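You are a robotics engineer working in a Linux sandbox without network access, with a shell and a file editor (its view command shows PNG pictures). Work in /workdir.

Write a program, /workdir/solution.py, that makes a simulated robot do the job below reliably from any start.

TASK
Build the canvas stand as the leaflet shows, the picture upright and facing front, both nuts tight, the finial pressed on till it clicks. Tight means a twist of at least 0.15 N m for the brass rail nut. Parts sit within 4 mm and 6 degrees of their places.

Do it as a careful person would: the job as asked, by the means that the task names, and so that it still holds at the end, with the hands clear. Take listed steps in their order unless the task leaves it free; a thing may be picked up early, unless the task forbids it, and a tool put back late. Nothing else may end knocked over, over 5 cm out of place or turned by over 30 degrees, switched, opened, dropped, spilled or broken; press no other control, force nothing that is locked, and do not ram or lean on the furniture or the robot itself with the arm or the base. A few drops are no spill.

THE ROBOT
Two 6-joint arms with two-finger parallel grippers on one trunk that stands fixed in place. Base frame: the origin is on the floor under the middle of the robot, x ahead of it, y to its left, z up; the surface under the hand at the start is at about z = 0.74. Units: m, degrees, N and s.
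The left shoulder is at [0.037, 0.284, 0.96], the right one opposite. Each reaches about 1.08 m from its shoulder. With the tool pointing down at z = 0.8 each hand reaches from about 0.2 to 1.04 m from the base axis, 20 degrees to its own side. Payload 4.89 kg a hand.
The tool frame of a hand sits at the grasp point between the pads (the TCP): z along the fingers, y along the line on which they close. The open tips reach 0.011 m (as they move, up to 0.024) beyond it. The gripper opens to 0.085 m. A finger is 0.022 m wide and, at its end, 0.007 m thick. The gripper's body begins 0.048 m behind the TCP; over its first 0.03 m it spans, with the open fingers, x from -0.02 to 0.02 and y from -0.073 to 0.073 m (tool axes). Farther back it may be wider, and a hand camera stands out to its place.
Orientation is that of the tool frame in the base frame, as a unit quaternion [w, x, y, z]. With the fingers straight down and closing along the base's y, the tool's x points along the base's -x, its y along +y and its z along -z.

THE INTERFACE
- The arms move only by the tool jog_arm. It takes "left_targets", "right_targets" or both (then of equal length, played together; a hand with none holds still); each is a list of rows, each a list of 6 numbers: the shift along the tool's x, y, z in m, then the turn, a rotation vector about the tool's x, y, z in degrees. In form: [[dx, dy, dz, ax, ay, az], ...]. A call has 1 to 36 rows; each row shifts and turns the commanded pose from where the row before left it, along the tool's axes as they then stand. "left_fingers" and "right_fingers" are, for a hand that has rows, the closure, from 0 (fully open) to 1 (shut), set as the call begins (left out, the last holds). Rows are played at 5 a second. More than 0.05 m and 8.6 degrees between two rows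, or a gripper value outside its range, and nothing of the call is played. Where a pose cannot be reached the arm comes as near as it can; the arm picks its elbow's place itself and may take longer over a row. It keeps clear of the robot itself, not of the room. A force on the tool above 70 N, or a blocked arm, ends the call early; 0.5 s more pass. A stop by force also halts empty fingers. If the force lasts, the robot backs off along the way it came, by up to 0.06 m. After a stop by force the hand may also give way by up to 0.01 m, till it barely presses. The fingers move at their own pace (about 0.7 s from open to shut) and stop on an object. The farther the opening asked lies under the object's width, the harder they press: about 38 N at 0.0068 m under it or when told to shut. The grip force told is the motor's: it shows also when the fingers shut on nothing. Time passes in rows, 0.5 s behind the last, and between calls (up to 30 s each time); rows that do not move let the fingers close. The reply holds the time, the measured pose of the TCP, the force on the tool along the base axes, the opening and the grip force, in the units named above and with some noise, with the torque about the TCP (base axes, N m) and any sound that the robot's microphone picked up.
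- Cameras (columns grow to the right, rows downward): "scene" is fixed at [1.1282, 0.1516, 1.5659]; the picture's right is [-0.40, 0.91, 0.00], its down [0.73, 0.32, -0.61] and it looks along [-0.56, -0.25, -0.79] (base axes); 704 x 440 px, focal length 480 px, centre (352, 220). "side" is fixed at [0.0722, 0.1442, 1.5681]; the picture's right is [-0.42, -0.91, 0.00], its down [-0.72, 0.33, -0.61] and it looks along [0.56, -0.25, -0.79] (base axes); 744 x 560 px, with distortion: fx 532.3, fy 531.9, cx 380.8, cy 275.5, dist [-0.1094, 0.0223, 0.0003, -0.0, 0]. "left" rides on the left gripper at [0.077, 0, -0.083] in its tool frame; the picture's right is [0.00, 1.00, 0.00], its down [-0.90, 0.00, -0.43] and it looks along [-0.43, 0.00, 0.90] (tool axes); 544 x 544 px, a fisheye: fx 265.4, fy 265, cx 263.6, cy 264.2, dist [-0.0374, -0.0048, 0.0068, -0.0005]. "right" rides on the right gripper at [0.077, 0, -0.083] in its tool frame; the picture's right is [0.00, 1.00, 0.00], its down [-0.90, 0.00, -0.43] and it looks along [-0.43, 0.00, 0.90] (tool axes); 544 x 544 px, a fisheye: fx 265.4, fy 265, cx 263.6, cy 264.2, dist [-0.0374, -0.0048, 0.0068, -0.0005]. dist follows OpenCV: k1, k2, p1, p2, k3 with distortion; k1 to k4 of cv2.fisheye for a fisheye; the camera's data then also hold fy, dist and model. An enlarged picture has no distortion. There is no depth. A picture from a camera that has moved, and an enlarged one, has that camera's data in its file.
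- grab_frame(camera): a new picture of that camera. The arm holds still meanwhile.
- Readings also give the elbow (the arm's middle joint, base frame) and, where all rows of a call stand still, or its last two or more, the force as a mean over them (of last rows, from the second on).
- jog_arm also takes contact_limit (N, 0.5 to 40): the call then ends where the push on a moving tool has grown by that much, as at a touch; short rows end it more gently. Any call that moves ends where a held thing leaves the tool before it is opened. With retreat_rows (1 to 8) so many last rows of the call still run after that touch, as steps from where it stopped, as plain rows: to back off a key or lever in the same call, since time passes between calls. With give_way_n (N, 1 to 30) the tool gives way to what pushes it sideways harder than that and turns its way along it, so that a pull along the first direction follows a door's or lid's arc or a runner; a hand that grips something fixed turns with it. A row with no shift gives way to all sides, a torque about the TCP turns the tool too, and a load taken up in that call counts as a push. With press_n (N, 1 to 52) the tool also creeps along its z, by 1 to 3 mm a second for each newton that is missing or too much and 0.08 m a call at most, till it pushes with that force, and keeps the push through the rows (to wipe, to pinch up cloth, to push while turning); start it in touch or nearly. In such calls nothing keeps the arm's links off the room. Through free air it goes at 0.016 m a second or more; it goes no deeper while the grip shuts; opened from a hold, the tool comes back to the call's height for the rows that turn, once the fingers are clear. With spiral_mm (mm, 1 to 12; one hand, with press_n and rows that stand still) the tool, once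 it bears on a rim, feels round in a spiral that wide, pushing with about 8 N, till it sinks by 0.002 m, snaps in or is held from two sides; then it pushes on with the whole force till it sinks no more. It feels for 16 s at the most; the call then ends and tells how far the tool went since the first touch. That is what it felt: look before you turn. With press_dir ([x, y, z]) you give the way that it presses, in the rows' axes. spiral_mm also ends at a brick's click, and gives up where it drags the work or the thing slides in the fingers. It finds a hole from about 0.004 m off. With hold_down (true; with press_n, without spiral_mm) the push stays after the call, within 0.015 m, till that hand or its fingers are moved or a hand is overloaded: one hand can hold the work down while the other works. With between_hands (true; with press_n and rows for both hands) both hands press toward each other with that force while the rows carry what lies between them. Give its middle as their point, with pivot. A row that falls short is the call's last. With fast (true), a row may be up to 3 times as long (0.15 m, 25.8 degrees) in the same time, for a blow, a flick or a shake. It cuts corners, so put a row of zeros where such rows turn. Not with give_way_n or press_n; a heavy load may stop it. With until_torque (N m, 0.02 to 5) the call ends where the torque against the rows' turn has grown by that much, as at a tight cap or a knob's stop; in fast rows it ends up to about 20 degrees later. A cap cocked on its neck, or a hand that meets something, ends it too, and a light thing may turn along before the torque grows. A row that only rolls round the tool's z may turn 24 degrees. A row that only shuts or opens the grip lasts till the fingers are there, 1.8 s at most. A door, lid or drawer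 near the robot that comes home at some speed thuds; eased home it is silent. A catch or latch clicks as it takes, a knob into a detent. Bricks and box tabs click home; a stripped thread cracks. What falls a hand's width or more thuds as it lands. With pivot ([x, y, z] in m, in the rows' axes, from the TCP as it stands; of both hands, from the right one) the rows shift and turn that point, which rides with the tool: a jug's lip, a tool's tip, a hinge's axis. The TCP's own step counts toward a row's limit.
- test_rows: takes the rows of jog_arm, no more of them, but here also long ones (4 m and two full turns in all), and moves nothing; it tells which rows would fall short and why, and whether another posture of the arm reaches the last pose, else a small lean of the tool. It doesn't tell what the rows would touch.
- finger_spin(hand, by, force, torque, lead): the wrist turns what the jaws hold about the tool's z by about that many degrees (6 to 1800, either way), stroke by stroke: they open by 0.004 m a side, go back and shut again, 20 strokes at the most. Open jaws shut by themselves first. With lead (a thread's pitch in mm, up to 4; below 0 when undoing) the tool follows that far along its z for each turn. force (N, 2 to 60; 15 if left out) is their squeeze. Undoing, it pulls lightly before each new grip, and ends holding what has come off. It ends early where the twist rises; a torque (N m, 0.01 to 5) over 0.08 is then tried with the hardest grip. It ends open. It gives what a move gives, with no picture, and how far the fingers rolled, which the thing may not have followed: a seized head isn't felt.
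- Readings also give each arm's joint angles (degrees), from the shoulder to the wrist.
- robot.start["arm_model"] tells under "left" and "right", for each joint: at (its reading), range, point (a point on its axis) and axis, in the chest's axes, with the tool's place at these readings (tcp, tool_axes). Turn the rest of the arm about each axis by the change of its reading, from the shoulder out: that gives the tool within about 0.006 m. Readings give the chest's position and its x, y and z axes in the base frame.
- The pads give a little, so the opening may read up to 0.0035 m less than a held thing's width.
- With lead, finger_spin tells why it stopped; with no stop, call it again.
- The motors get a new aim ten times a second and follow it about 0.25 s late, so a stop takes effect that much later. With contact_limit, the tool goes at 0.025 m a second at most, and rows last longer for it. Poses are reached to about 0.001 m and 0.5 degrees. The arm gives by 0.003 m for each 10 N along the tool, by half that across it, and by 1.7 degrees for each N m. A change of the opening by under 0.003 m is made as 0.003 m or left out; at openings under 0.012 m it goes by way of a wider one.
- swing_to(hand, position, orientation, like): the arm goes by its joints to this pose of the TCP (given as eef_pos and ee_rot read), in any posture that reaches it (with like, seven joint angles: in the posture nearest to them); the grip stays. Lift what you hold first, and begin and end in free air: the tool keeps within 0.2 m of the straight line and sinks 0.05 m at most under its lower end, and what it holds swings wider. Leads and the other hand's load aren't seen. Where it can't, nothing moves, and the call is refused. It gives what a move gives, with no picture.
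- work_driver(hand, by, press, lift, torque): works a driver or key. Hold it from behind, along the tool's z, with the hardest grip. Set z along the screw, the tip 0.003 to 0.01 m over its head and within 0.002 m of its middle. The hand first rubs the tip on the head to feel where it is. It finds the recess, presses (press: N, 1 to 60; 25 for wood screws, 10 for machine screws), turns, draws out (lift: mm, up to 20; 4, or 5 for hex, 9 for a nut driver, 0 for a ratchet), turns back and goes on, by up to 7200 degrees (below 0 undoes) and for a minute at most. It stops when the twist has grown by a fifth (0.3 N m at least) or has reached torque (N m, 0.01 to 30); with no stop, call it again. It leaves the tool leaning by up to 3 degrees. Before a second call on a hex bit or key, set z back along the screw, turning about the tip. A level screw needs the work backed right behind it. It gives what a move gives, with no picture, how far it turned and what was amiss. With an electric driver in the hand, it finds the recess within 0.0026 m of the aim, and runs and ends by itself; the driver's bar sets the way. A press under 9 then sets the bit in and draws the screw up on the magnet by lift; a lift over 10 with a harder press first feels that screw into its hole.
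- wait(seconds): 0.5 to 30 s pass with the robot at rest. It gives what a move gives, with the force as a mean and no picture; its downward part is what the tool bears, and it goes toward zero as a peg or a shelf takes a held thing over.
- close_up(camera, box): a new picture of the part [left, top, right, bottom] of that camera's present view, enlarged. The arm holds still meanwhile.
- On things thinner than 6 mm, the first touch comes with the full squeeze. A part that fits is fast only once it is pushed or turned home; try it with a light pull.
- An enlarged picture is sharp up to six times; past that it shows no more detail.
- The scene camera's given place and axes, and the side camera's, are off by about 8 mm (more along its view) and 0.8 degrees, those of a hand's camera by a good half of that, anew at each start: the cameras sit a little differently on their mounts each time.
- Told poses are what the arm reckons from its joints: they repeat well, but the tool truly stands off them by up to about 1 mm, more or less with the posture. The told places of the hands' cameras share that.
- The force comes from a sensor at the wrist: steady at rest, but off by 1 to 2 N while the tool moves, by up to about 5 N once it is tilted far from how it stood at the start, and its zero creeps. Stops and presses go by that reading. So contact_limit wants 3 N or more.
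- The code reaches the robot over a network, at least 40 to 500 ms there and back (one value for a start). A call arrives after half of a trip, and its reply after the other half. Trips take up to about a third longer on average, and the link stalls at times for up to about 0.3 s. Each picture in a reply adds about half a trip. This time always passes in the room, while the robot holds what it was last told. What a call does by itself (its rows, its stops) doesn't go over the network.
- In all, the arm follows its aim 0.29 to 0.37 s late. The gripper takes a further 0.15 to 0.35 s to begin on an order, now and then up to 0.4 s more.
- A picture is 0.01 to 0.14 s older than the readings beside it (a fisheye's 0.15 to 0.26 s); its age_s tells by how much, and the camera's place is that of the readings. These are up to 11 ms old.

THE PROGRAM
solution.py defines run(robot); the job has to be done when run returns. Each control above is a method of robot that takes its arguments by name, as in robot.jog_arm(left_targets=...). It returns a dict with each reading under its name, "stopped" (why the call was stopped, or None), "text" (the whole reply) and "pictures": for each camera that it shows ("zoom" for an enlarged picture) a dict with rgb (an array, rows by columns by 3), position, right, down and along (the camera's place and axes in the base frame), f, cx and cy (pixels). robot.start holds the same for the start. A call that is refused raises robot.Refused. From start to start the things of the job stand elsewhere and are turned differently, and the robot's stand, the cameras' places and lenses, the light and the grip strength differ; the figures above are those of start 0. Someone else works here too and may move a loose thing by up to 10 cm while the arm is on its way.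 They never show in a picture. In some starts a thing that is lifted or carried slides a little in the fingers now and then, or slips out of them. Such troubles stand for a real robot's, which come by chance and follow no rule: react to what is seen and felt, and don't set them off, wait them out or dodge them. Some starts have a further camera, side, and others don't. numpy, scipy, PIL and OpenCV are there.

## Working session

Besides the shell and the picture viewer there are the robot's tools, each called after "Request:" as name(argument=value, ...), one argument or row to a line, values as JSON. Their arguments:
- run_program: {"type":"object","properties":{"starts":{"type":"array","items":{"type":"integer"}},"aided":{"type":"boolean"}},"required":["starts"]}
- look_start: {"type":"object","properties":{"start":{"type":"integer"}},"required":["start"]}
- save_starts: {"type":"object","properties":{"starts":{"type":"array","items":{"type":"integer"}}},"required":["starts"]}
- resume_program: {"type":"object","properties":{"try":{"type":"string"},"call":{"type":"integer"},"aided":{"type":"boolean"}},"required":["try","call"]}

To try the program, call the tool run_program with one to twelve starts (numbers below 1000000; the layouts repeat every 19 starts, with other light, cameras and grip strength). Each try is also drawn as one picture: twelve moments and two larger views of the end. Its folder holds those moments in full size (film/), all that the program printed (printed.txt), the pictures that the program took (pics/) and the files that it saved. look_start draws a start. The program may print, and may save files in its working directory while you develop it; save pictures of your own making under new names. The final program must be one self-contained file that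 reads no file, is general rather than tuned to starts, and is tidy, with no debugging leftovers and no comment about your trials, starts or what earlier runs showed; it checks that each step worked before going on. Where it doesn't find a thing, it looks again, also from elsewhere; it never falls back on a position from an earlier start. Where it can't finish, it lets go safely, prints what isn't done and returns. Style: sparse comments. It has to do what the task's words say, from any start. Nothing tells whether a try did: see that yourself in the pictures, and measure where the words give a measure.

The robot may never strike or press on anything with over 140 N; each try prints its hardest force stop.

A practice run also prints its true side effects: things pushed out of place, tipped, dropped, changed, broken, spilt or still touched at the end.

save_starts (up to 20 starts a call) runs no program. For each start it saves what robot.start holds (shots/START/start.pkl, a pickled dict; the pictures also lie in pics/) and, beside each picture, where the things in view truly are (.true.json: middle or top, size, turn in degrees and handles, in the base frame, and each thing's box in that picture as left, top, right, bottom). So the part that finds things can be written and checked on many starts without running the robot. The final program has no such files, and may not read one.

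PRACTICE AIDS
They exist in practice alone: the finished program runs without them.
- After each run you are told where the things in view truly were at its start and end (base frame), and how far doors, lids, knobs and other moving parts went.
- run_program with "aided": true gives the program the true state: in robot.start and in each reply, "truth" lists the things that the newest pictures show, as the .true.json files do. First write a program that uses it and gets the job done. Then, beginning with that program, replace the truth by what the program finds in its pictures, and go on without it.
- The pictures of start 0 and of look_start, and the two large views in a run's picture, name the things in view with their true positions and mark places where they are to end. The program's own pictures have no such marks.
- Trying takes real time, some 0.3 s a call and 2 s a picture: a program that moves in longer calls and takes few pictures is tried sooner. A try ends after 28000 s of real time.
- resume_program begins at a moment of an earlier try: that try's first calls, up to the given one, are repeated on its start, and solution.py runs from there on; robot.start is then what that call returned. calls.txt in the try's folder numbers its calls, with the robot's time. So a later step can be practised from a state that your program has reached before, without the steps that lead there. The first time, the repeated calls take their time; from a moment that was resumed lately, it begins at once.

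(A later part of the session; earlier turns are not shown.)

```bash
cd /workdir && cat src/c_arm.py src/f_plan.py
```

```text
# The arms: kinematics, clearance, routes and moves

DOWN = np.diag([-1.0, 1, -1])
MOUNT = frame((76.8, 0, -83), heading(180, 64.5), -heading(0, 25.5))
JOINT_RANGE = np.array([[-55, 72], [-70, 105], [10, 158], [-58, 265], [12, 168], [-170, 170]])
JOINT_LEVER = np.array([12, 12, 8, 5, 5, 3])
LINK_RADII = np.array([62, 58, 62, 48, 42, 42, 42])


def gripper(width):
    """The hand's solids in the tool frame, the camera last."""
    w, tip, solids = width / 2, fingertip(width), []
    for s in (1, -1):
        solids += [box((-11, 11), (s * w, s * (w + 7)), (tip - 37.5, tip)),
                   box((-7.5, 7.5), (s * (w + 7), s * (w + 13.5)), (tip - 43, tip - 7))]
        root, heel, knee = (w + 7, tip - 43), (w + 26, tip - 49), (58, -65 - width / 4)
        for a, b, wide, thick in ((root, heel, 13.5, 7), (heel, knee, 13.5, 9), (knee, (30, -92), 13.5, 9),
                                  (root, (13, -80), 19.5, 7)):
            a, b = np.array([(0, s * a[0], a[1]), (0, s * b[0], b[1])])
            solids.append(box((-wide, wide), (-thick, thick), (-3, norm(b - a) + 3), frame(a, b - a, np.cross(b - a, X))))
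    return solids + [box((-21, 21), (-23, 23), (-88, -48)), box((-21, 21), (-44, 44), (-112, -71)),
                     rod(-205 * Z, -102 * Z, 40), box((-58, -25), (-19, 19), (-124, -82)),
                     box((28, 72), (-13, 13), (-130, -106)), box((65, 103), (-14, 14), (-117, -82))]


@lru_cache(64)
def gripper_balls(width):
    """Balls that fill the hand, with a reserve everywhere but at the fingers' ends."""
    return np.concatenate([s.balls() + [0, 0, 0, 3 * (s.T[2, 3] < -20)] for s in gripper(width)])


class Arm(Body):
    def __init__(self, cell, name, side):
        super().__init__(SAME)
        self.cell, self.name, self.side = cell, name, side
        self.lens = Body(MOUNT, self)
        self.fisheye = cell.robot.start['pictures'][name]
        self.held, self.grasp, self.source, self.trim, self.bumps = None, None, None, SAME, []
        self.base = np.array([60.0, 420 * side, 960])
        self.read(cell.robot.start)
        self.rest = np.array([-35.0, 0, 75, 75, 90, 0])

    def read(self, reply):
        w, x, y, z = reply[self.name + '_ee_rot']
        self.T = shift(*np.multiply(reply[self.name + '_eef_pos'], 1000))
        self.T[:3, :3] = Rotation.from_quat([x, y, z, w]).as_matrix()
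        self.T = self.T @ self.trim
        self.q = np.delete(reply[self.name + '_joint angles'], 2)
        self.width = reply[self.name + '_gripper_width'] * 1000
        self.squeeze = reply[self.name + '_grasp_force']
        self.force = np.array(reply[self.name + '_ft_force'])

    def posture(self, q):
        """The tool poses and the ends of the links for rows of joint angles."""
        q, s = np.atleast_2d(q), self.side
        pan = about(2, -s * q[:, 0])
        out = s * pan[:, :, 1]
        elbow = self.base + 425 * (pan @ about(1, q[:, 1]))[:, :, 2]
        wrist = elbow + 392 * (pan @ about(1, q[:, 1] + q[:, 2]))[:, :, 2]
        F = pan @ about(1, q[:, 1] + q[:, 2] - q[:, 3])
        knuckle = wrist - 134 * out
        hand = knuckle + 100 * F[:, :, 0]
        T = np.tile(SAME, (len(q), 1, 1))
        T[:, :3, :3] = F @ about(0, s * (q[:, 4] - 90)) @ about(2, s * q[:, 5]) @ DOWN
        z = T[:, :3, 2]
        T[:, :3, 3] = hand + 242 * z
        links = [(self.base - 165 * out, self.base + out), (self.base - 138 * out, elbow - 138 * out),
                 (elbow - 165 * out, elbow + 15 * out), (elbow, wrist), (wrist + 25 * out, knuckle),
                 (knuckle - 25 * F[:, :, 0], hand), (hand - 30 * z, hand + 40 * z)]
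        return T, np.moveaxis(np.array(links), 2, 0)

    def solve(self, T):
        """Rows of joint angles for tool poses, NaN where there are none."""
        T, s = np.reshape(T, (-1, 4, 4)), self.side
        hand = T[:, :3, 3] - 242 * T[:, :3, 2] - self.base
        with np.errstate(invalid='ignore'):
            pan = np.degrees(np.arctan2(hand[:, 1], hand[:, 0]) + np.arcsin(s * 134 / norm(hand[:, :2], axis=1)))
            back = about(2, -pan)
            R, hand = back @ T[:, :3, :3] @ DOWN, (back @ hand[:, :, None])[:, :, 0]
            pitch = np.arctan2(R[:, 0, 2], R[:, 2, 2])
            x, z = hand[:, 0] - 100 * np.cos(pitch), hand[:, 2] + 100 * np.sin(pitch)
            bend = np.arccos((x ** 2 + z ** 2 - 425 ** 2 - 392 ** 2) / (2 * 425 * 392))
            lean = np.arctan2(x, z) - np.arctan2(392 * np.sin(bend), 425 + 392 * np.cos(bend))
            q = np.c_[-s * pan, np.degrees(np.c_[lean, bend, lean + bend - pitch,
                                                 np.pi / 2 - s * np.arcsin(np.clip(R[:, 1, 2], -1, 1)),
                                                 s * np.arctan2(R[:, 1, 0], R[:, 1, 1])])]
            q[:, 3] = (q[:, 3] + 77) % 360 - 77
            q[~((q >= JOINT_RANGE[:, 0]) & (q <= JOINT_RANGE[:, 1])).all(1)] = np.nan
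        return q

    def solids(self, q=None, width=None):
        T, links = self.posture(self.q if q is None else q)
        rods = [rod(a - 0.7 * r * unit(b - a), b + 0.7 * r * unit(b - a), r) for (a, b), r in zip(links[0], LINK_RADII)]
        return rods + [s.at(self.T if q is None else T[0]) for s in gripper(self.width if width is None else width)]

    def bulk(self, q=None):
        """What the other arm has to keep out of."""
        load = self.held.solids(self.posture(self.q if q is None else q)[0][0] @ self.held.T) if self.held else []
        return [Solid(s.T, s.half + 22, s.round) for s in self.solids(q) + load]

    def outline(self):
        """Balls that fill the hand and what it holds."""
        balls = gripper_balls(round(self.width))
        if self.held:
            load = self.held.shape.balls
            return np.r_[balls, np.c_[carry(self.held.T, load[:, :3]), load[:, 3]]]
        return balls

    def room(self, q, balls, solids):
        """The gap to the solids, less a reserve for the links; far below zero for rows without a posture."""
        q = np.atleast_2d(q)
        gaps, ok = np.full(len(q), -99.0), np.isfinite(q).all(1)
        if not ok.any():
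            return gaps
        T, links = self.posture(q[ok])
        hand = balls[:, :3] @ T[:, :3, :3].transpose(0, 2, 1) + T[:, None, :3, 3]
        spots = [(k, t) for k, n in enumerate((0, 10, 5, 12, 6, 5, 4)) for t in np.linspace(0.2 * (k == 1), 1, n)]
        k, t = np.array(spots).T
        k = k.astype(int)
        arm = links[:, k, 0] + t[:, None] * (links[:, k, 1] - links[:, k, 0])
        gap = clearance(solids, np.concatenate([hand, arm], 1), np.r_[balls[:, 3], LINK_RADII[k] + 10])
        for k in range(4):
            a, d = links[:, k, :1], links[:, k, 1:] - links[:, k, :1]
            rel = hand[:, ::3] - a
            rel -= d * np.clip((rel * d).sum(2, keepdims=True) / (d * d).sum(2, keepdims=True), 0, 1)
            gap = np.minimum(gap, (norm(rel, axis=2) - balls[::3, 3]).min(1) - LINK_RADII[k] - 30)
        gaps[ok] = np.min([gap] + [norm((q[ok] - bump) * JOINT_LEVER, axis=1) - 50 for bump in self.bumps], 0)
        return gaps

    def effort(self, q):
        """Grows near the ends of the joints' ranges."""
        spare = np.minimum(q - JOINT_RANGE[:, 0], JOINT_RANGE[:, 1] - q)
        return (np.maximum(1 - spare / 18, 0) ** 2).sum(-1)

    def route(self, goal):
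        """Straight legs through the joints' space, as roomy as they can be had."""
        balls, solids = self.outline(), self.cell.obstacles(self.held) + self.cell.other(self).bulk()
        ends = np.array([self.q, goal])
        slack = self.room(ends, balls, solids)

        def free(q):
            away = norm((q[:, None] - ends) * JOINT_LEVER, axis=2)
            return self.room(q, balls, solids) >= np.minimum((slack - 2 + 0.08 * away).min(1), margin)

        def between(a, b):
            return np.linspace(a, b, 2 + int(norm((b - a) * JOINT_LEVER) / 12))

        lifted = self.solve([moved(T, up * Z) @ shift(0, 0, -back) for T in self.posture(ends)[0]
                             for up in (0, 50, 130, 250) for back in (0, 60, 150) if up or back])
        rng = np.random.default_rng(0)
        for count, margin in ((0, 20), (30, 20), (30, 12), (150, 12), (150, 7)):
            mix = rng.dirichlet((0.6, 0.6, 0.6), count) @ np.r_[ends, [self.rest]]
            nodes = np.r_[lifted, [self.rest], np.clip(mix + rng.normal(0, 18, mix.shape), *JOINT_RANGE.T)]
            nodes = np.r_[ends, nodes[free(nodes)]]
            p = self.posture(nodes)[0][:, :3, 3]
            steps = np.abs(nodes[:, None] - nodes)
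            cost = np.maximum(norm(p[:, None] - p, axis=2) / 42, steps.max(2) / 8) + steps.sum(2) / 60 + 1.5
            proven = set()
            for _ in range(60 + 2 * count):
                before = shortest_path(cost, indices=1, return_predecessors=True)[1]
                if before[0] < 0:
                    break
                path = [0]
                while path[-1] != 1:
                    path.append(before[path[-1]])
                for i, j in zip(path, path[1:]):
                    if (i, j) not in proven and not free(between(nodes[i], nodes[j])).all():
                        cost[i, j] = cost[j, i] = 0
                        break
                    proven.add((i, j))
                else:
                    return [between(nodes[i], nodes[j]) for i, j in zip(path, path[1:])]
        raise NoWay('no free way for the %s arm' % self.name)

    def call(self, tool, **arguments):
        reply = self.cell.call(tool, **arguments)
        if self.held and reply['stopped'] and 'contact_limit' not in arguments:
            self.cell.call('wait', seconds=0.5)
        if self.held and (self.width < self.grasp.width - 4.5 or self.squeeze < 4):
            self.held.put(self.held.pose, self.cell.table)
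            self.held = None
            raise Slipped('the part left the fingers')
        return reply

    def play(self, poses, **options):
        """Goes through the poses, a row each, and tells whether it was stopped."""
        rows = [(offset(a, b) * np.repeat([0.001, 1], 3)).tolist() for a, b in zip([self.T] + poses, poses)]
        return any(self.call('jog_arm', **{self.name + '_targets': rows[i:i + 36]}, **options)['stopped']
                   for i in range(0, len(rows), 36))

    def line(self, goal, step=25, settle=0, **options):
        v = offset(self.T, goal)
        count = int(np.ceil(max(norm(v[:3]) / step, norm(v[3:]) / min(7, step / 2), 1)))
        return self.play([self.T @ twist(v * k / count) for k in range(1, count + 1)] + [goal] * settle, **options)

    def nudge(self, v, step=25, **options):
        return self.line(moved(self.T, v), step, **options)

    def travel(self, q, settle=2):
        if not np.isfinite(q).all():
            raise Trouble('a place is beyond the %s arm' % self.name)
        for _ in range(2):
            if np.abs(self.q - q).max() < 1:
                return
            poses = [self.T]
            for leg in self.route(q):
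                fine = self.posture(np.linspace(leg[0], leg[-1], 2 * len(leg)))[0]
                for T, ahead in zip(fine, fine[1:]):
                    v = offset(poses[-1], ahead)
                    if norm(v[:3]) > 46 or norm(v[3:]) > 8.3:
                        poses.append(T)
                poses += [fine[-1]] * 2
            if self.play(poses[1:] + poses[-1:] * (settle - 1)) or norm(self.force) > 17:
                self.bumps.append(self.q)
                reached = np.argmin([norm(offset(self.T, T)) for T in poses])
                for T in poses[:reached][:-6:-1]:
                    self.line(T)
                raise Trouble('the %s arm met something on its way' % self.name)
        if np.abs(self.q - q).max() > 3:
            raise Trouble('the %s arm did not get where it was sent' % self.name)

    def window(self, points):
        """The box of the fisheye picture whose enlargement shows the points."""
        p = carry(inv(self.lens.pose), points)
        xy = np.clip(p[:, :2] / np.maximum(p[:, 2:], 0.3 * norm(p[:, :2], axis=1, keepdims=True)), -1.4, 1.4)
        half = np.clip(np.ptp(xy, axis=0).max() / 2, 0.18, 1.1)
        middle = np.clip((xy.min(0) + xy.max(0)) / 2, half - 1.4, 1.4 - half)
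        corners, c = middle + half * np.array([[[-1, -1], [-1, 1], [1, -1], [1, 1]]]), self.fisheye
        K = np.array([[c['f'], 0, c['cx']], [0, c['fy'], c['cy']], [0, 0, 1]])
        u, v = cv2.fisheye.distortPoints(corners, K, np.array(c['dist'], float))[0].T
        edges = u[:2].max(), v[::2].max(), u[2:].min(), v[1::2].min()
        return [int(np.clip(e, 0, size)) for e, size in zip(edges, 2 * c['rgb'].shape[1::-1])]

    def fingers(self, width):
        closure = float(np.clip(1 - width / 85.5, 0, 1))
        self.call('jog_arm', **{self.name + '_targets': [[0] * 6], self.name + '_fingers': closure})
# Where the parts belong, and how the hands can get them there

HOVER, LIFT, OPENING, SKEWS = 22, 55, 8, (0, 8, -8, 13, -13, 18, -18)
Move = namedtuple('Move', 'cost arm part spin grip skew stop')


def skewed(tools, widths, skew):
    """The tool poses leant sideways, which reaches farther; the fingers square the part as they shut."""
    tips = tools[:, :3, 3] + 22 * tools[:, :3, 2]
    R = twist(np.c_[0 * tips, skew * np.cross(Z, tools[:, :3, 1])])
    return moved(R @ moved(tools, -tips), tips + np.outer(widths / 2 + 11, Z) * abs(np.radians(skew)))


class Seat:
    """A part's place on the foot.

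    The part goes in along way, in its own axes, and meets a rim at each of the distances from home in rims.
    anchors pairs the seats that guide it with points at which they do; play is how it may sit, as for a knob.
    It is pushed with touch (N) on its way in, and with push at the end; let go, it sinks and tips forward by sag.
    """

    def __init__(self, foot, name, nominal, rims, anchors=(), way=-Z, play=(1, 1, 1, 1.5, 1.5, 1.5), touch=6, push=10, sag=(0, 0)):
        self.foot, self.shape, self.nominal, self.rims, self.anchors = foot, SHAPES[name], nominal, rims, anchors
        self.way, self.play, self.touch, self.push, self.part = way, np.array(play, float), touch, push, None
        self.sag = twist((0, 0, -sag[0], sag[1], 0, 0))
        half = {'ledge': SPAN, 'rail': SPAN, 'canvas': 55}.get(name, 0)
        self.tips = [(x, 0, 37 * (name == 'peg')) for x in {-half, half}]

    @property
    def pose(self):
        nominal = self.foot.pose @ self.nominal
        rows, misses = [0.01 * np.eye(6)], [np.zeros(6)]
        for guide, point in self.anchors:
            stray = inv(nominal) @ guide.part.pose @ inv(guide.nominal) @ self.nominal if guide else SAME
            rows.append(np.c_[np.eye(3), np.radians(np.cross(np.eye(3), point)).T])
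            misses.append(carry(stray, point) - point)
        return nominal @ twist(np.linalg.lstsq(np.concatenate(rows), np.concatenate(misses), rcond=None)[0])

    @property
    def inward(self):
        return self.pose[:3, :3] @ self.way

    def before(self, distance):
        return moved(self.pose, -distance * self.inward)

    @property
    def hover(self):
        """Where the part waits to be measured. The canvas keeps off the rail that it will lean on."""
        return self.before(self.rims[0] + HOVER) @ shift(0, -18 * (self.shape.name == 'canvas'), 0)

    def distance(self, part):
        return (self.pose[:3, 3] - part.pose[:3, 3]) @ self.inward

    def knob(self, part, scale=1):
        return Knob(part, scale * self.play, start=inv(part.parent.pose) @ self.pose @ self.sag)

    def holds(self, part, reach=2.6):
        """Whether the part is home. Only the canvas is free to stand aside; the others are guided once they are in."""
        v = offset(self.pose @ self.sag, part.pose)
        aside = reach if self.shape.name == 'canvas' else 6
        return abs(v[2]) < reach and np.abs(v[:2]).max() < aside and norm(v[3:5 + bool(self.shape.spins)]) < 5.5


def leaflet_steps(foot):
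    """The seats in the leaflet's order."""
    def level(x, y, z):
        return BEAM @ shift(x, y, z - MORTISE)

    def guided(guide, *heights, x=0):
        return [(guide, (x + dx, 0, z)) for z in heights for dx in (-5, 5)]

    sides, standing = (-SPAN, SPAN), (0.25, 0.25, 0.6, 0.6, 0.6, 0.6)
    uprights = [Seat(foot, 'upright', level(x, 0, 0), [MORTISE], play=standing) for x in sides]
    pegs = [Seat(foot, 'peg', u.nominal @ frame((0, -25, PEG_LEVEL), Y, Z), [19], guided(u, 18, 32), Z,
                 (0.4, 0.4, 1, 1.5, 1.5, 0), 3, 3) for u in uprights]
    ledge, rail = (Seat(foot, name, level(0, 0, z), rims, [a for u, x in zip(uprights, sides) for a in guided(u, 0, rims[-1], x=x)],
                        touch=touch, push=touch, sag=sag) for name, z, rims, touch, sag in (
        ('ledge', LEDGE_LEVEL, [150, 125], 4, (0.4, 3)), ('rail', RAIL_LEVEL, [25], 6, (-0.3, 0))))
    nuts = [Seat(foot, 'nut', level(x, 0, RAIL_LEVEL + 14), [11], guided(u, -50, 11), play=(0.4, 0.4, 1, 1, 1, 0), touch=4, push=4)
            for u, x in zip(uprights, sides)]
    mast = Seat(foot, 'mast', level(0, 0, 0), [RAIL_LEVEL + 14, LEDGE_LEVEL + 16, MORTISE],
                guided(None, MORTISE) + guided(rail, RAIL_LEVEL + 7), play=standing, push=15)
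    canvas = Seat(foot, 'canvas', level(0, -22.8, LEDGE_LEVEL + 16), [8], guided(ledge, 0) + guided(rail, 116),
                  play=(2, 2, 1, 1.5, 1, 1.5), touch=4, push=3)
    clamp = Seat(foot, 'clamp', level(0, 0, CLAMP_LEVEL), [42, 32], guided(mast, 0, 32), touch=4, push=3, sag=(2.2, -0.8))
    pot = Seat(foot, 'pot', shift(0, -56.1, PLATE), [8], play=(1.5, 1.5, 1, 1, 1, 0), touch=4, push=3)
    finial = Seat(foot, 'finial', level(0, 0, MAST_LEVEL), [10], guided(mast, -50, 10), play=(0.4, 0.4, 1, 1.5, 1.5, 0), push=22)
    return uprights + pegs + [ledge, rail] + nuts + [mast, canvas, clamp, pot, finial]


class Planner(Cell):
    def access(self, arm, part, tools, widths, out, reach):
        """The cost of each tool pose on the part: open fingers come along the tool, shut ones go along out."""
        stops = [(moved(tools, d * out), 0) for d in np.linspace(0, reach, 2 + int(reach // 30))]
        stops += [(tools @ shift(0, 0, -d), OPENING) for d in (0, 20, 45, 70)]
        q = arm.solve(np.array([T for T, _ in stops])).reshape(len(stops), -1, 6)
        cost = np.where(np.abs(q - q[0]).max((0, 2)) < 60, arm.effort(q).max(0), np.inf)
        other, gaps = self.other(arm), np.full(len(tools), 30.0)
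        solids = self.standing(part) + other.bulk(other.rest)[:7]
        for width in set(widths):
            balls = gripper_balls(width)
            lowest = (tools[:, 2, :3] @ balls[:, :3].T - balls[:, 3]).min(1) + tools[:, 2, 3] - self.table.T[2, 3]
            cost[(widths == width) & (lowest < 0)] = np.inf
            for k, (_, extra) in enumerate(stops):
                alive = np.flatnonzero((widths == width) & np.isfinite(cost) & (gaps > 1))
                if len(alive):
                    gaps[alive] = np.minimum(gaps[alive], arm.room(q[k, alive], gripper_balls(width + extra), solids + [self.top(12)]))
        return np.where(gaps > 1, cost + 3 / np.maximum(gaps, 1), np.inf)

    def grip_costs(self, arm, part, poses, grips, out=Z, reach=LIFT):
        """A row of costs for each of the part's poses."""
        tools = (np.array(poses)[:, None] @ np.array([g.T for g in grips])).reshape(-1, 4, 4)
        widths = np.tile([g.width for g in grips], len(poses))
        _, first, back = np.unique(np.c_[tools.reshape(-1, 16), widths].round(2) + 0.0, True, True, axis=0)
        return self.access(arm, part, tools[first], widths[first], out, reach)[back].reshape(len(poses), -1)

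    def skew_costs(self, arm, part, skew):
        """The costs of the grips on a lying part, leant so; both fingers have to get at its sides."""
        widths = np.array([g.width for g in part.shape.grips])
        tools = skewed(part.pose @ np.array([g.T for g in part.shape.grips]), widths, skew)
        bite = np.zeros(len(tools))
        for side in (1, -1) * bool(skew):
            tips = [np.einsum('nij,nj->ni', tools[:, :3], [(x, side * (w / 2 - 1), 23.5, 1) for w in widths]) for x in (-9, 9)]
            bite[np.min([s.distance(p) for s in part.solids() for p in tips], 0) > 0] = np.inf
        return self.access(arm, part, tools, widths, Z, LIFT) + abs(skew) / 3 + bite

    def stops(self, part, seed):
        """Poses in which the part can be laid down on the mat, the roomiest first."""
        shape, rng = part.shape, np.random.default_rng(seed)
        places = grid(Solid(self.table.T @ self.mat.T, self.mat.half - [20, 20, 0], False), 15)
        count = 3000
        poses = moved(twist(np.pad(rng.uniform(0, 360, (count, 1)), ((0, 0), (5, 0)))) @ rng.choice(shape.rests[:shape.firm], count),
                      rng.choice(places, count) * [1, 1, 0] + self.table.T[:3, 3])
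        points = shape.balls[:, :3] @ poses[:, :3, :3].transpose(0, 2, 1) + poses[:, None, :3, 3]
        mat = Solid(self.table.T @ self.mat.T, self.mat.half + [0, 0, 500], False)
        gaps = np.minimum(clearance(self.standing(part), points, shape.balls[:, 3], 50), 15 - mat.distance(points).max(1))
        return poses[np.argsort(-gaps - rng.uniform(0, 15, count))][np.sort(-gaps) < -12]

    def plan(self, seat, parts, shunned):
        """The next move toward the seat: straight there, or to a stop from where a better grip is to be had."""
        shape, grips = seat.shape, seat.shape.grips
        steps = shape.spins or 24
        spins = [turn(0, 0, 360 * k / steps) for k in range(steps)]
        prices = {arm: np.array([g.cost + 2 * shunned.count((arm, id(g))) for g in grips]) for arm in self.arms}
        askew = np.array([np.inf if shape.name in ('nut', 'finial') and g.T[2, 2] > -0.99 else 0 for g in grips])
        ends = {arm: prices[arm] + askew + self.grip_costs(arm, None, [seat.pose], grips, -seat.inward, seat.rims[0] + HOVER)[0]
                for arm in self.arms}
        if not np.isfinite(list(ends.values())).any():
            raise Trouble('no hand gets to the place of the %s' % shape.name)

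        def cheapest(part, poses, others):
            """For each pose, the cheapest grip there, counting each arm's costs for the grips elsewhere."""
            best = [Move(np.inf, *[None] * 6)] * len(poses)
            for arm, other in others.items():
                usable = np.flatnonzero(np.isfinite(other))
                if len(usable):
                    costs = self.grip_costs(arm, part, [T @ s for T in poses for s in spins], [grips[i] for i in usable])
                    for n, table in enumerate(costs.reshape(len(poses), steps, -1) + other[usable]):
                        k, i = np.unravel_index(table.argmin(), table.shape)
                        if table[k, i] < best[n].cost:
                            best[n] = Move(table[k, i], arm, part, spins[k], grips[usable[i]], 0, None)
            return best

        best = min((cheapest(part, [part.pose], ends)[0] for part in parts), key=lambda m: m.cost)
        for part in parts:
            if best.cost < 4:
                break
            starts = {arm: np.array([self.skew_costs(arm, part, skew) for skew in SKEWS]) for arm in self.arms}
            firsts = {arm: starts[arm].min(0) + 0.3 * prices[arm] for arm in self.arms}
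            stops = self.stops(part, len(shunned)) if np.isfinite(list(firsts.values())).any() else []
            for n in range(0, min(len(stops), 400), 20):
                if n >= 60 and best.arm:
                    break
                batch = stops[n:n + 20]
                for stop, there, on in zip(batch, cheapest(part, batch, firsts), cheapest(part, batch, ends)):
                    if there.cost + on.cost + 2 < best.cost:
                        column = [g is there.grip for g in grips].index(True)
                        best = there._replace(cost=there.cost + on.cost + 2, spin=SAME, stop=stop @ there.spin,
                                              skew=SKEWS[starts[there.arm][:, column].argmin()])
        if not best.arm:
            raise Trouble('no grip gets the %s to its place' % shape.name)
        return best
```

```bash
cd /workdir && cat src/d_vision.py
```

```text
# Vision: the parts' edges are matched to enlarged pictures of the hand cameras

Match = namedtuple('Match', 'points across outward miss weight good')
Score = namedtuple('Score', 'share worst count')
UNKNOWN = 0.3


def facing(edges, eye):
    """Which edge samples show from the eye, given in the part's frame; also for rows of eyes."""
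    far = norm(eye - edges[:, :3].mean(0), axis=-1, keepdims=True)
    f1, f2 = (eye @ n.T - (n * edges[:, :3]).sum(1) for n in (edges[:, 6:9], edges[:, 9:12]))
    return np.where(edges[:, 12] > 0, (f1 > 0) != (f2 > 0), np.maximum(f1, f2) > 0.15 * far)


def hidden(eye, points, solids, grow):
    out = np.zeros(len(points), bool)
    if len(points):
        middle = points.mean(0)
        spread, ray = norm(points - middle, axis=1).max(), middle - eye
        for solid in solids:
            rel = solid.T[:3, 3] - eye
            if norm(rel - ray * np.clip(rel @ ray / (ray @ ray), 0, 1)) < spread + norm(solid.half) + 2:
                out |= solid.entry(eye, points, grow) < 1
    return out


class View:
    def __init__(self, arm, picture, tools, hands):
        """tools maps each arm to its tool pose at that moment, and hands lists the robot's solids."""
        self.arm, self.tools, self.hands = arm, tools, hands
        self.told = frame(np.multiply(picture['position'], 1000), picture['along'], picture['down']) @ inv(MOUNT)
        tools[arm].T = self.told
        self.f, self.centre = picture['f'], np.array([picture['cx'], picture['cy']]) - 0.5
        self.rgb = cv2.GaussianBlur(np.asarray(picture['rgb'], np.float32), (0, 0), 1.0)
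        self.size = np.array(self.rgb.shape[1::-1])
        self.slopes = [cv2.Sobel(self.rgb, cv2.CV_32F, *d, scale=1 / 8) for d in ((1, 0), (0, 1))]
        self.faint = 0.8 + 2.2 * np.median(norm(self.slopes[0][::3, ::3], axis=2))

    @property
    def camera(self):
        return self.tools[self.arm].T @ self.arm.lens.T

    def project(self, points):
        p = carry(inv(self.camera), points)
        return self.centre + self.f * p[..., :2] / np.maximum(p[..., 2:], 1e-3)

    def inside(self, uv, border=0):
        return ((uv >= border) & (uv <= self.size - 1 - border)).all(-1)

    def sample(self, image, points, outside=0):
        uv = self.project(points)
        u, v = np.moveaxis(np.clip(uv + 0.5, 0, self.size - 1).astype(int), -1, 0)
        return np.where(self.inside(uv).T, image[v, u].T, outside).T

    def blue(self):
        """Where the picture has the mat's colour."""
        r, g, b = np.moveaxis(self.rgb, 2, 0)
        return (b - r > 0.05 * (r + b + 10)) & (g > r + 0.2 * (b - r)) & (b > g) & (b > 60)

    def visible(self, thing, around):
        T, eye = thing.chain(self.tools)[-1][1], self.camera[:3, 3]
        edges = thing.shape.edges[facing(thing.shape.edges, carry(inv(T), eye))]
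        edges = edges[self.inside(self.project(carry(T, edges[:, :3])), 6)]
        points = carry(T, edges[:, :3])
        others = [s for t in around if t is not thing for s in t.solids(t.chain(self.tools)[-1][1])]
        return edges[~(hidden(eye, points, thing.solids(T), -0.6) | hidden(eye, points, others, 0.3)
                       | hidden(eye, points, self.hands, 1.5))]

    def match(self, T, edges, reach):
        """For each edge sample, the nearest like edge in the picture within reach."""
        points = carry(T, edges[:, :3])
        along = edges[:, 3:6] @ T[:3, :3].T
        across = unit(np.cross(points - self.camera[:3, 3], along))
        uv = self.project(points)
        tangent = unit(self.project(points + 0.1 * along) - uv)
        normal = tangent[:, ::-1] * [1, -1]
        scale = 10 * ((self.project(points + 0.1 * across) - uv) * normal).sum(1)
        span = np.maximum(reach * np.abs(scale), 2.5)[:, None]
        pitch = np.maximum(span / 16, 0.5)
        steps = np.arange(-17, 18) * pitch
        grid = (uv[:, None] + steps[..., None] * normal[:, None]).astype(np.float32)
        gx, gy = (sum(cv2.remap(g, grid + k * tangent[:, None].astype(np.float32), None, cv2.INTER_LINEAR)
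                      for k in (-1.5, 0, 1.5)) / 3 for g in self.slopes)
        nx, ny = normal.T[:, :, None, None]
        strength, skew = norm(gx * nx + gy * ny, axis=2), norm(gy * nx - gx * ny, axis=2)
        a, b, c = strength[:, :-2], strength[:, 1:-1], strength[:, 2:]
        steps = steps[:, 1:-1]
        peak = (b >= a) & (b > c) & (b > self.faint) & (b > 1.6 * skew[:, 1:-1]) & (np.abs(steps) <= span)
        appeal = peak * np.sqrt(np.minimum(b, 12 * self.faint)) * np.exp(-1.2 * (steps / span) ** 2)
        best = np.arange(len(edges)), appeal.argmax(1)
        a, b, c, found = a[best], b[best], c[best], peak[best]
        miss = (steps[best] + 0.5 * pitch[:, 0] * (a - c) / np.minimum(a - 2 * b + c, -1e-6)) * found / scale
        weight = found * np.minimum(b / (3 * self.faint), 1) / (0.3 ** 2 + (0.6 / scale) ** 2)
        outward = np.clip(((edges[:, 6:9] + edges[:, 9:12]) @ T[:3, :3].T * across).sum(1), -1, 1)
        return Match(points, across, outward, miss, weight, found & (np.abs(miss) < np.hypot(0.5, 1.0 / scale)))

    def prepare(self, known):
        """Maps the depth of the known things, and the distance to the edges, by direction, that they don't account for."""
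        gx, gy = self.slopes
        xx, yy, xy = (gx * gx).sum(2), (gy * gy).sum(2), (gx * gy).sum(2)
        angle, strength = 0.5 * np.arctan2(2 * xy, xx - yy), np.sqrt(np.hypot(xx - yy, 2 * xy))
        parts = [np.int16(40 * strength * f(angle)) for f in (np.cos, np.sin)]
        edges, solids = cv2.Canny(*parts, 50 * self.faint, 80 * self.faint, L2gradient=True), list(self.hands)
        for thing in known:
            T = thing.chain(self.tools)[-1][1]
            solids += thing.solids(T)
            shown = self.visible(thing, ())
            ends = [self.project(carry(T, shown[:, :3] + s * shown[:, 3:6])) for s in (-5, 5)]
            cv2.polylines(edges, list(np.stack(ends, 1).round().astype(np.int32)), False, 0, 5)
        pixels = np.stack(np.meshgrid(*(np.arange(1, n + 3, 4) for n in self.size)), -1)
        rays = carry(self.camera, np.pad((pixels.reshape(-1, 2) - self.centre) / self.f, ((0, 0), (0, 1)), constant_values=1))
        self.depth = np.min([s.entry(self.camera[:3, 3], rays) for s in solids], 0).reshape(pixels.shape[:2])
        self.inland = cv2.distanceTransform(np.uint8(self.blue()), cv2.DIST_L2, 3)
        sector = np.degrees(angle) + 90
        self.field = np.array([cv2.distanceTransform(
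            np.uint8((edges == 0) | (np.abs((sector - 22.5 * k + 90) % 180 - 90) > 20)), cv2.DIST_L2, 3) for k in range(8)])

    def rate(self, edges, poses, tolerance):
        """For each pose, about the share of the edges that the picture bears out."""
        edges, M = edges.astype(np.float32), (inv(self.camera) @ poses)[:, :3].astype(np.float32)
        p, t = M[:, :, :3] @ edges[:, :3].T + M[:, :, 3:], M[:, :, :3] @ edges[:, 3:6].T
        depth = np.maximum(p[:, 2], 1)
        x, y = p[:, 0] / depth, p[:, 1] / depth
        sector = np.rint(np.arctan2(t[:, 1] - y * t[:, 2], t[:, 0] - x * t[:, 2]) * (8 / np.pi)).astype(np.int32) % 8
        u, v = (np.rint(c + self.f * w).astype(np.int32) for c, w in zip(self.centre.tolist(), (x, y)))
        i, j = np.clip(v, 0, self.size[1] - 1), np.clip(u, 0, self.size[0] - 1)
        unknown = (i != v) | (j != u) | (depth > self.depth[i // 4, j // 4] + 6)
        worth = np.where(unknown, UNKNOWN, np.maximum(1 - self.field[sector, i, j] * depth / (self.f * tolerance), 0))
        shown = facing(edges, -(M[:, None, :, 3] @ M[:, :, :3])[:, 0])
        return (worth * shown).sum(1) / (np.maximum(shown.sum(1), 0.7 * (edges[:, 12] == 0).sum()) + 1)

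    def off_mat(self, points, poses):
        """The poses that put few of the points where the mat shows."""
        misses = np.zeros(len(poses))
        for point in points:
            misses += self.sample(self.inland, poses[:, :3, :3] @ point + poses[:, :3, 3]) > 1.5
            poses, misses = poses[misses <= 0.25 * len(points)], misses[misses <= 0.25 * len(points)]
        return poses


def cells(points):
    """The indices of 2 mm cells in a map of 2 m square that wraps round."""
    return np.rint(points[..., :2] / 2).astype(np.int32) @ np.int32([1000, 1])


class Relief:
    """The heights of things over the table."""

    def __init__(self, things, level):
        self.heights = np.zeros(1000 ** 2, np.float32)
        for solid in (s for t in things for s in t.solids()):
            points = grid(box(*np.c_[solid.corners().min(0) - 2, solid.corners().max(0) + 2][:2], (level, level)), 2)
            tops = 1e6 * (1 - solid.entry(points[0] + 1e6 * Z, points))
            self.heights[cells(points)] = np.maximum(self.heights[cells(points)], tops)

    def placements(self, shape, rest, spots, yaws, perched):
        """For each yaw, how a part turned like rest comes to lie on the spots; on other things too if perched."""
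        balls = np.r_[some(shape.balls[shape.balls[:, 3] > 0], 28), some(shape.balls[shape.balls[:, 3] == 0], 12)]
        points, middle = carry(rest, balls[:, :3]), carry(rest, shape.middle)
        rises = np.array([0, 4, -4, 8, -8, 13, -13, 20, -20, 30, -30, 45, -45])
        slopes = np.array(list(itertools.product(*(rises[np.abs(rises) < 0.8 * r] / r for r in np.abs(points).max(0)[:2]))))
        tilts = np.array([frame(middle, (-a, -b, 1), Y) for a, b in slopes]) @ shift(*-middle) @ rest
        for yaw in yaws:
            R = turn(0, 0, yaw)
            needs = self.heights[cells(spots)[:, None] + cells(carry(R, points))] + np.float32(balls[:, 3] - points[:, 2])
            raised = needs.max(1) > 2
            poses = [moved(np.tile(R @ rest, ((~raised).sum(), 1, 1)), spots[~raised])]
            if perched:
                needs = np.ascontiguousarray(needs[raised].T)
                lifts = np.array([(needs - np.float32(points[:, :2] @ slope)[:, None]).max(0) for slope in slopes])
                poses.append(moved((R @ tilts)[lifts.argmin(0)], spots[raised] + np.outer(lifts.min(0), Z)))
            yield np.concatenate(poses)


def likeliest(views, shape, edges, poses, tolerance, keep):
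    """The poses that the views bear out best, and their ratings."""
    ratings, middles = np.zeros(len(poses)), poses[:, :3, :3] @ shape.middle + poses[:, :3, 3]
    for view in views:
        shown = np.flatnonzero(view.inside(view.project(middles), -shape.radius / 2))
        for i in range(0, len(shown), 1000):
            ratings[shown[i:i + 1000]] += view.rate(edges, poses[shown[i:i + 1000]], tolerance) - UNKNOWN
    order = np.argsort(-ratings)[:keep]
    return poses[order], ratings[order]


def search(views, shape, rest, spots, relief, perched, pitch):
    """Distinct likely poses, with their ratings, of a part that lies like rest."""
    upward = np.maximum(shape.edges[:, 6:9] @ rest[2, :3], shape.edges[:, 9:12] @ rest[2, :3])
    edges = shape.edges[(upward > 0.3) | (shape.edges[:, 12] > 0) | (carry(rest, shape.edges[:, :3])[:, 2] > 25)]
    core, middles = some(shape.balls[shape.balls[:, 3] > 0, :3], 12), spots + carry(rest, shape.middle)
    inland = np.max([v.sample(v.inland, middles, -1) for v in views], 0)
    spots = spots[(inland >= 0) & (inland < (15 + 25 * perched if shape.warm else np.inf))]
    steps = 1 if not shape.spins and abs(rest[2, 2]) > 0.99 else 4 * int(np.clip(shape.radius / pitch, 6, 45))
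    kept, distinct = [], []
    for poses in relief.placements(shape, rest, spots, np.arange(steps) * 360 / steps, perched):
        for view in views * shape.warm:
            poses = view.off_mat(core, poses)
        kept.append(likeliest(views, shape, edges[:40 if shape.spins else 150], poses, 2 * pitch, 5000 // steps)[0])
    for pose, rating in zip(*likeliest(views, shape, edges, np.concatenate(kept), 1.3 * pitch, 600)):
        marks = carry(pose, [shape.middle + shape.radius / 3 * e for e in (Z, -Z, Y)[:2 + (shape.spins == 1)]])
        if len(distinct) < 12 and all(norm(marks - m, axis=1).max() > 3 * pitch for _, _, m in distinct):
            distinct.append((rating, pose, marks))
    return [found[:2] for found in distinct]


class Knob:
    """Lets a fit move a body about a pivot; sigma holds the likely shifts and turns along the pivot's axes."""

    def __init__(self, body, sigma, pivot=SAME, start=None):
        self.body, self.sigma, self.pivot = body, np.maximum(sigma, 1e-3), pivot
        self.start = body.T if start is None else start

    def value(self):
        return offset(self.start @ self.pivot, self.body.T @ self.pivot)

    def limit(self, times):
        self.body.T = self.start @ self.pivot @ twist(np.clip(self.value(), -times * self.sigma, times * self.sigma)) @ inv(self.pivot)

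    def add(self, v):
        self.body.T = self.body.T @ self.pivot @ twist(v) @ inv(self.pivot)


def lying(thing, play=8, lift=0.5, tilt=0.1):
    """The knob of a part on the table, or perched on something else."""
    shape, T = thing.shape, thing.T
    if thing.perched:
        levers = np.array([norm(np.cross(shape.corners - shape.middle, axis), axis=1).max() for axis in (X, Y, Z)])
        return Knob(thing, min(play, 3) * np.r_[1, 1, 1, np.degrees(0.7 / levers) * [1, 1, bool(shape.spins)]], shift(*shape.middle))
    middle = carry(T, shape.middle)
    spin = 0 if not shape.spins and abs(T[2, 2]) > 0.9 else np.degrees(play / shape.radius)
    level = shift(*middle[:2], thing.level) @ turn(*np.degrees(np.cross(T[:3, :3] @ thing.up, Z))) @ shift(*-middle) @ T
    return Knob(thing, [play, play, lift, tilt, tilt, spin], inv(T) @ shift(*middle), level)


def spot(views, knob, span=3):
    """The place of the knob's thing in prepared views, roughly, where it may be too far off for a fit."""
    thing, rng = knob.body, np.random.default_rng(0)
    edges, T = thing.shape.edges[:250], thing.T
    for scale, tolerance in ((span, 6), (span / 4, 3)):
        tried = T @ knob.pivot @ twist(rng.uniform(-scale, scale, (2000, 6)) * knob.sigma) @ inv(knob.pivot)
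        parents = [thing.chain(v.tools)[-2][1] for v in views]
        T = tried[np.argmax(sum(v.rate(edges, P @ tried, tolerance) for v, P in zip(views, parents)))]
    return T


def fit(views, things, knobs, around, reaches=(4, 3, 2, 1.3, 0.9, 0.9)):
    """Turns the knobs till the things' edges lie on the pictures' edges, and scores each thing.

    Each thing may look a little swollen, so that its size in a picture is not taken for its distance.
    """
    columns = {k.body: (slice(6 * i, 6 * i + 6), k) for i, k in enumerate(knobs)}
    sigma = np.concatenate([k.sigma for k in knobs] + [[0.3] * len(things)])
    for n, reach in enumerate(reaches):
        if n % 3 == 0:
            shown = [(v, t, v.visible(t, around)) for v in views for t in things]
        blocks = []
        for view, thing, edges in shown:
            if len(edges) < 3:
                continue
            m = view.match(thing.chain(view.tools)[-1][1], edges, reach)
            J = np.zeros((len(edges), len(sigma)))
            J[:, things.index(thing) - len(things)] = m.outward
            for sign, body in ((1, thing), (-1, view.arm.lens)):
                for link, T in body.chain(view.tools):
                    if link in columns:
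                        F = T @ columns[link][1].pivot
                        spin = np.radians(np.cross(m.points - F[:3, 3], m.across))
                        J[:, columns[link][0]] += sign * np.c_[m.across @ F[:3, :3], spin @ F[:3, :3]]
            blocks.append((J, m.miss, m.weight, m.good, np.full(len(J), things.index(thing))))
        if not blocks:
            return {thing: Score(0, 0, 0) for thing in things}
        J, miss, weight, good, owner = map(np.concatenate, zip(*blocks))
        prior, change = np.concatenate([k.value() for k in knobs] + [[0] * len(things)]), np.zeros(len(sigma))
        for width in (0.7, 0.5, 0.4, 0.3, 0.3):
            w = weight / (1 + ((miss - J @ change) / (width * max(reach, 1.5))) ** 2) ** 2
            change = np.linalg.solve(J.T @ (J * w[:, None]) + np.diag(sigma ** -2), J.T @ (w * miss) - prior / sigma ** 2)
        for where, knob in columns.values():
            knob.add(change[where])
    scores = {}
    for i, thing in enumerate(things):
        mine, worst = owner == i, 1.0
        if thing in columns and (columns[thing][1].sigma > 1.4).any():
            where, knob = columns[thing]
            A = (J[mine, where] * knob.sigma / knob.sigma[:3].max())[:, knob.sigma > 1.4]
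            worst = eigh(A[good[mine]].T @ A[good[mine]], A.T @ A + 0.3 * np.eye(A.shape[1]), eigvals_only=True)[0]
        scores[thing] = Score(good[mine].sum() / (mine.sum() + 8), worst, good[mine].sum())
    return scores


def sure(score):
    return bool(score.share > 0.5 and score.count > 18)


def plain(score):
    """Whether a match is good enough to go by where nothing was expected."""
    return bool(score.share > 0.56 and score.worst > 0.38 and score.count > 20)


def refit(views, knobs, around, starts=()):
    """Fits the first knob's thing from where it is, and, unless that is plainly right, from other starts too."""
    knob, thing = knobs[0], knobs[0].body
    begin, results = [k.body.T for k in knobs], []
    leaps = [thing.T @ knob.pivot @ twist(s * v) @ inv(knob.pivot) for v in np.diag(knob.sigma)[knob.sigma > 1.4] for s in (2, -2)]
    for n, start in enumerate([thing.T, *starts, *leaps]):
        for k, T in zip(knobs, [start] + begin[1:]):
            k.body.T = T
        score = fit(views, [thing], knobs, around)[thing]
        results.append((score.share + 0.3 * min(score.worst, 0.5) + 0.05 * (n == 0), score, [k.body.T for k in knobs]))
        if score.share > 0.7 and score.worst > 0.5:
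            break
    _, score, ends = max(results, key=lambda r: r[0])
    for k, T in zip(knobs, ends if sure(score) else begin):
        k.body.T = T
    return score
```

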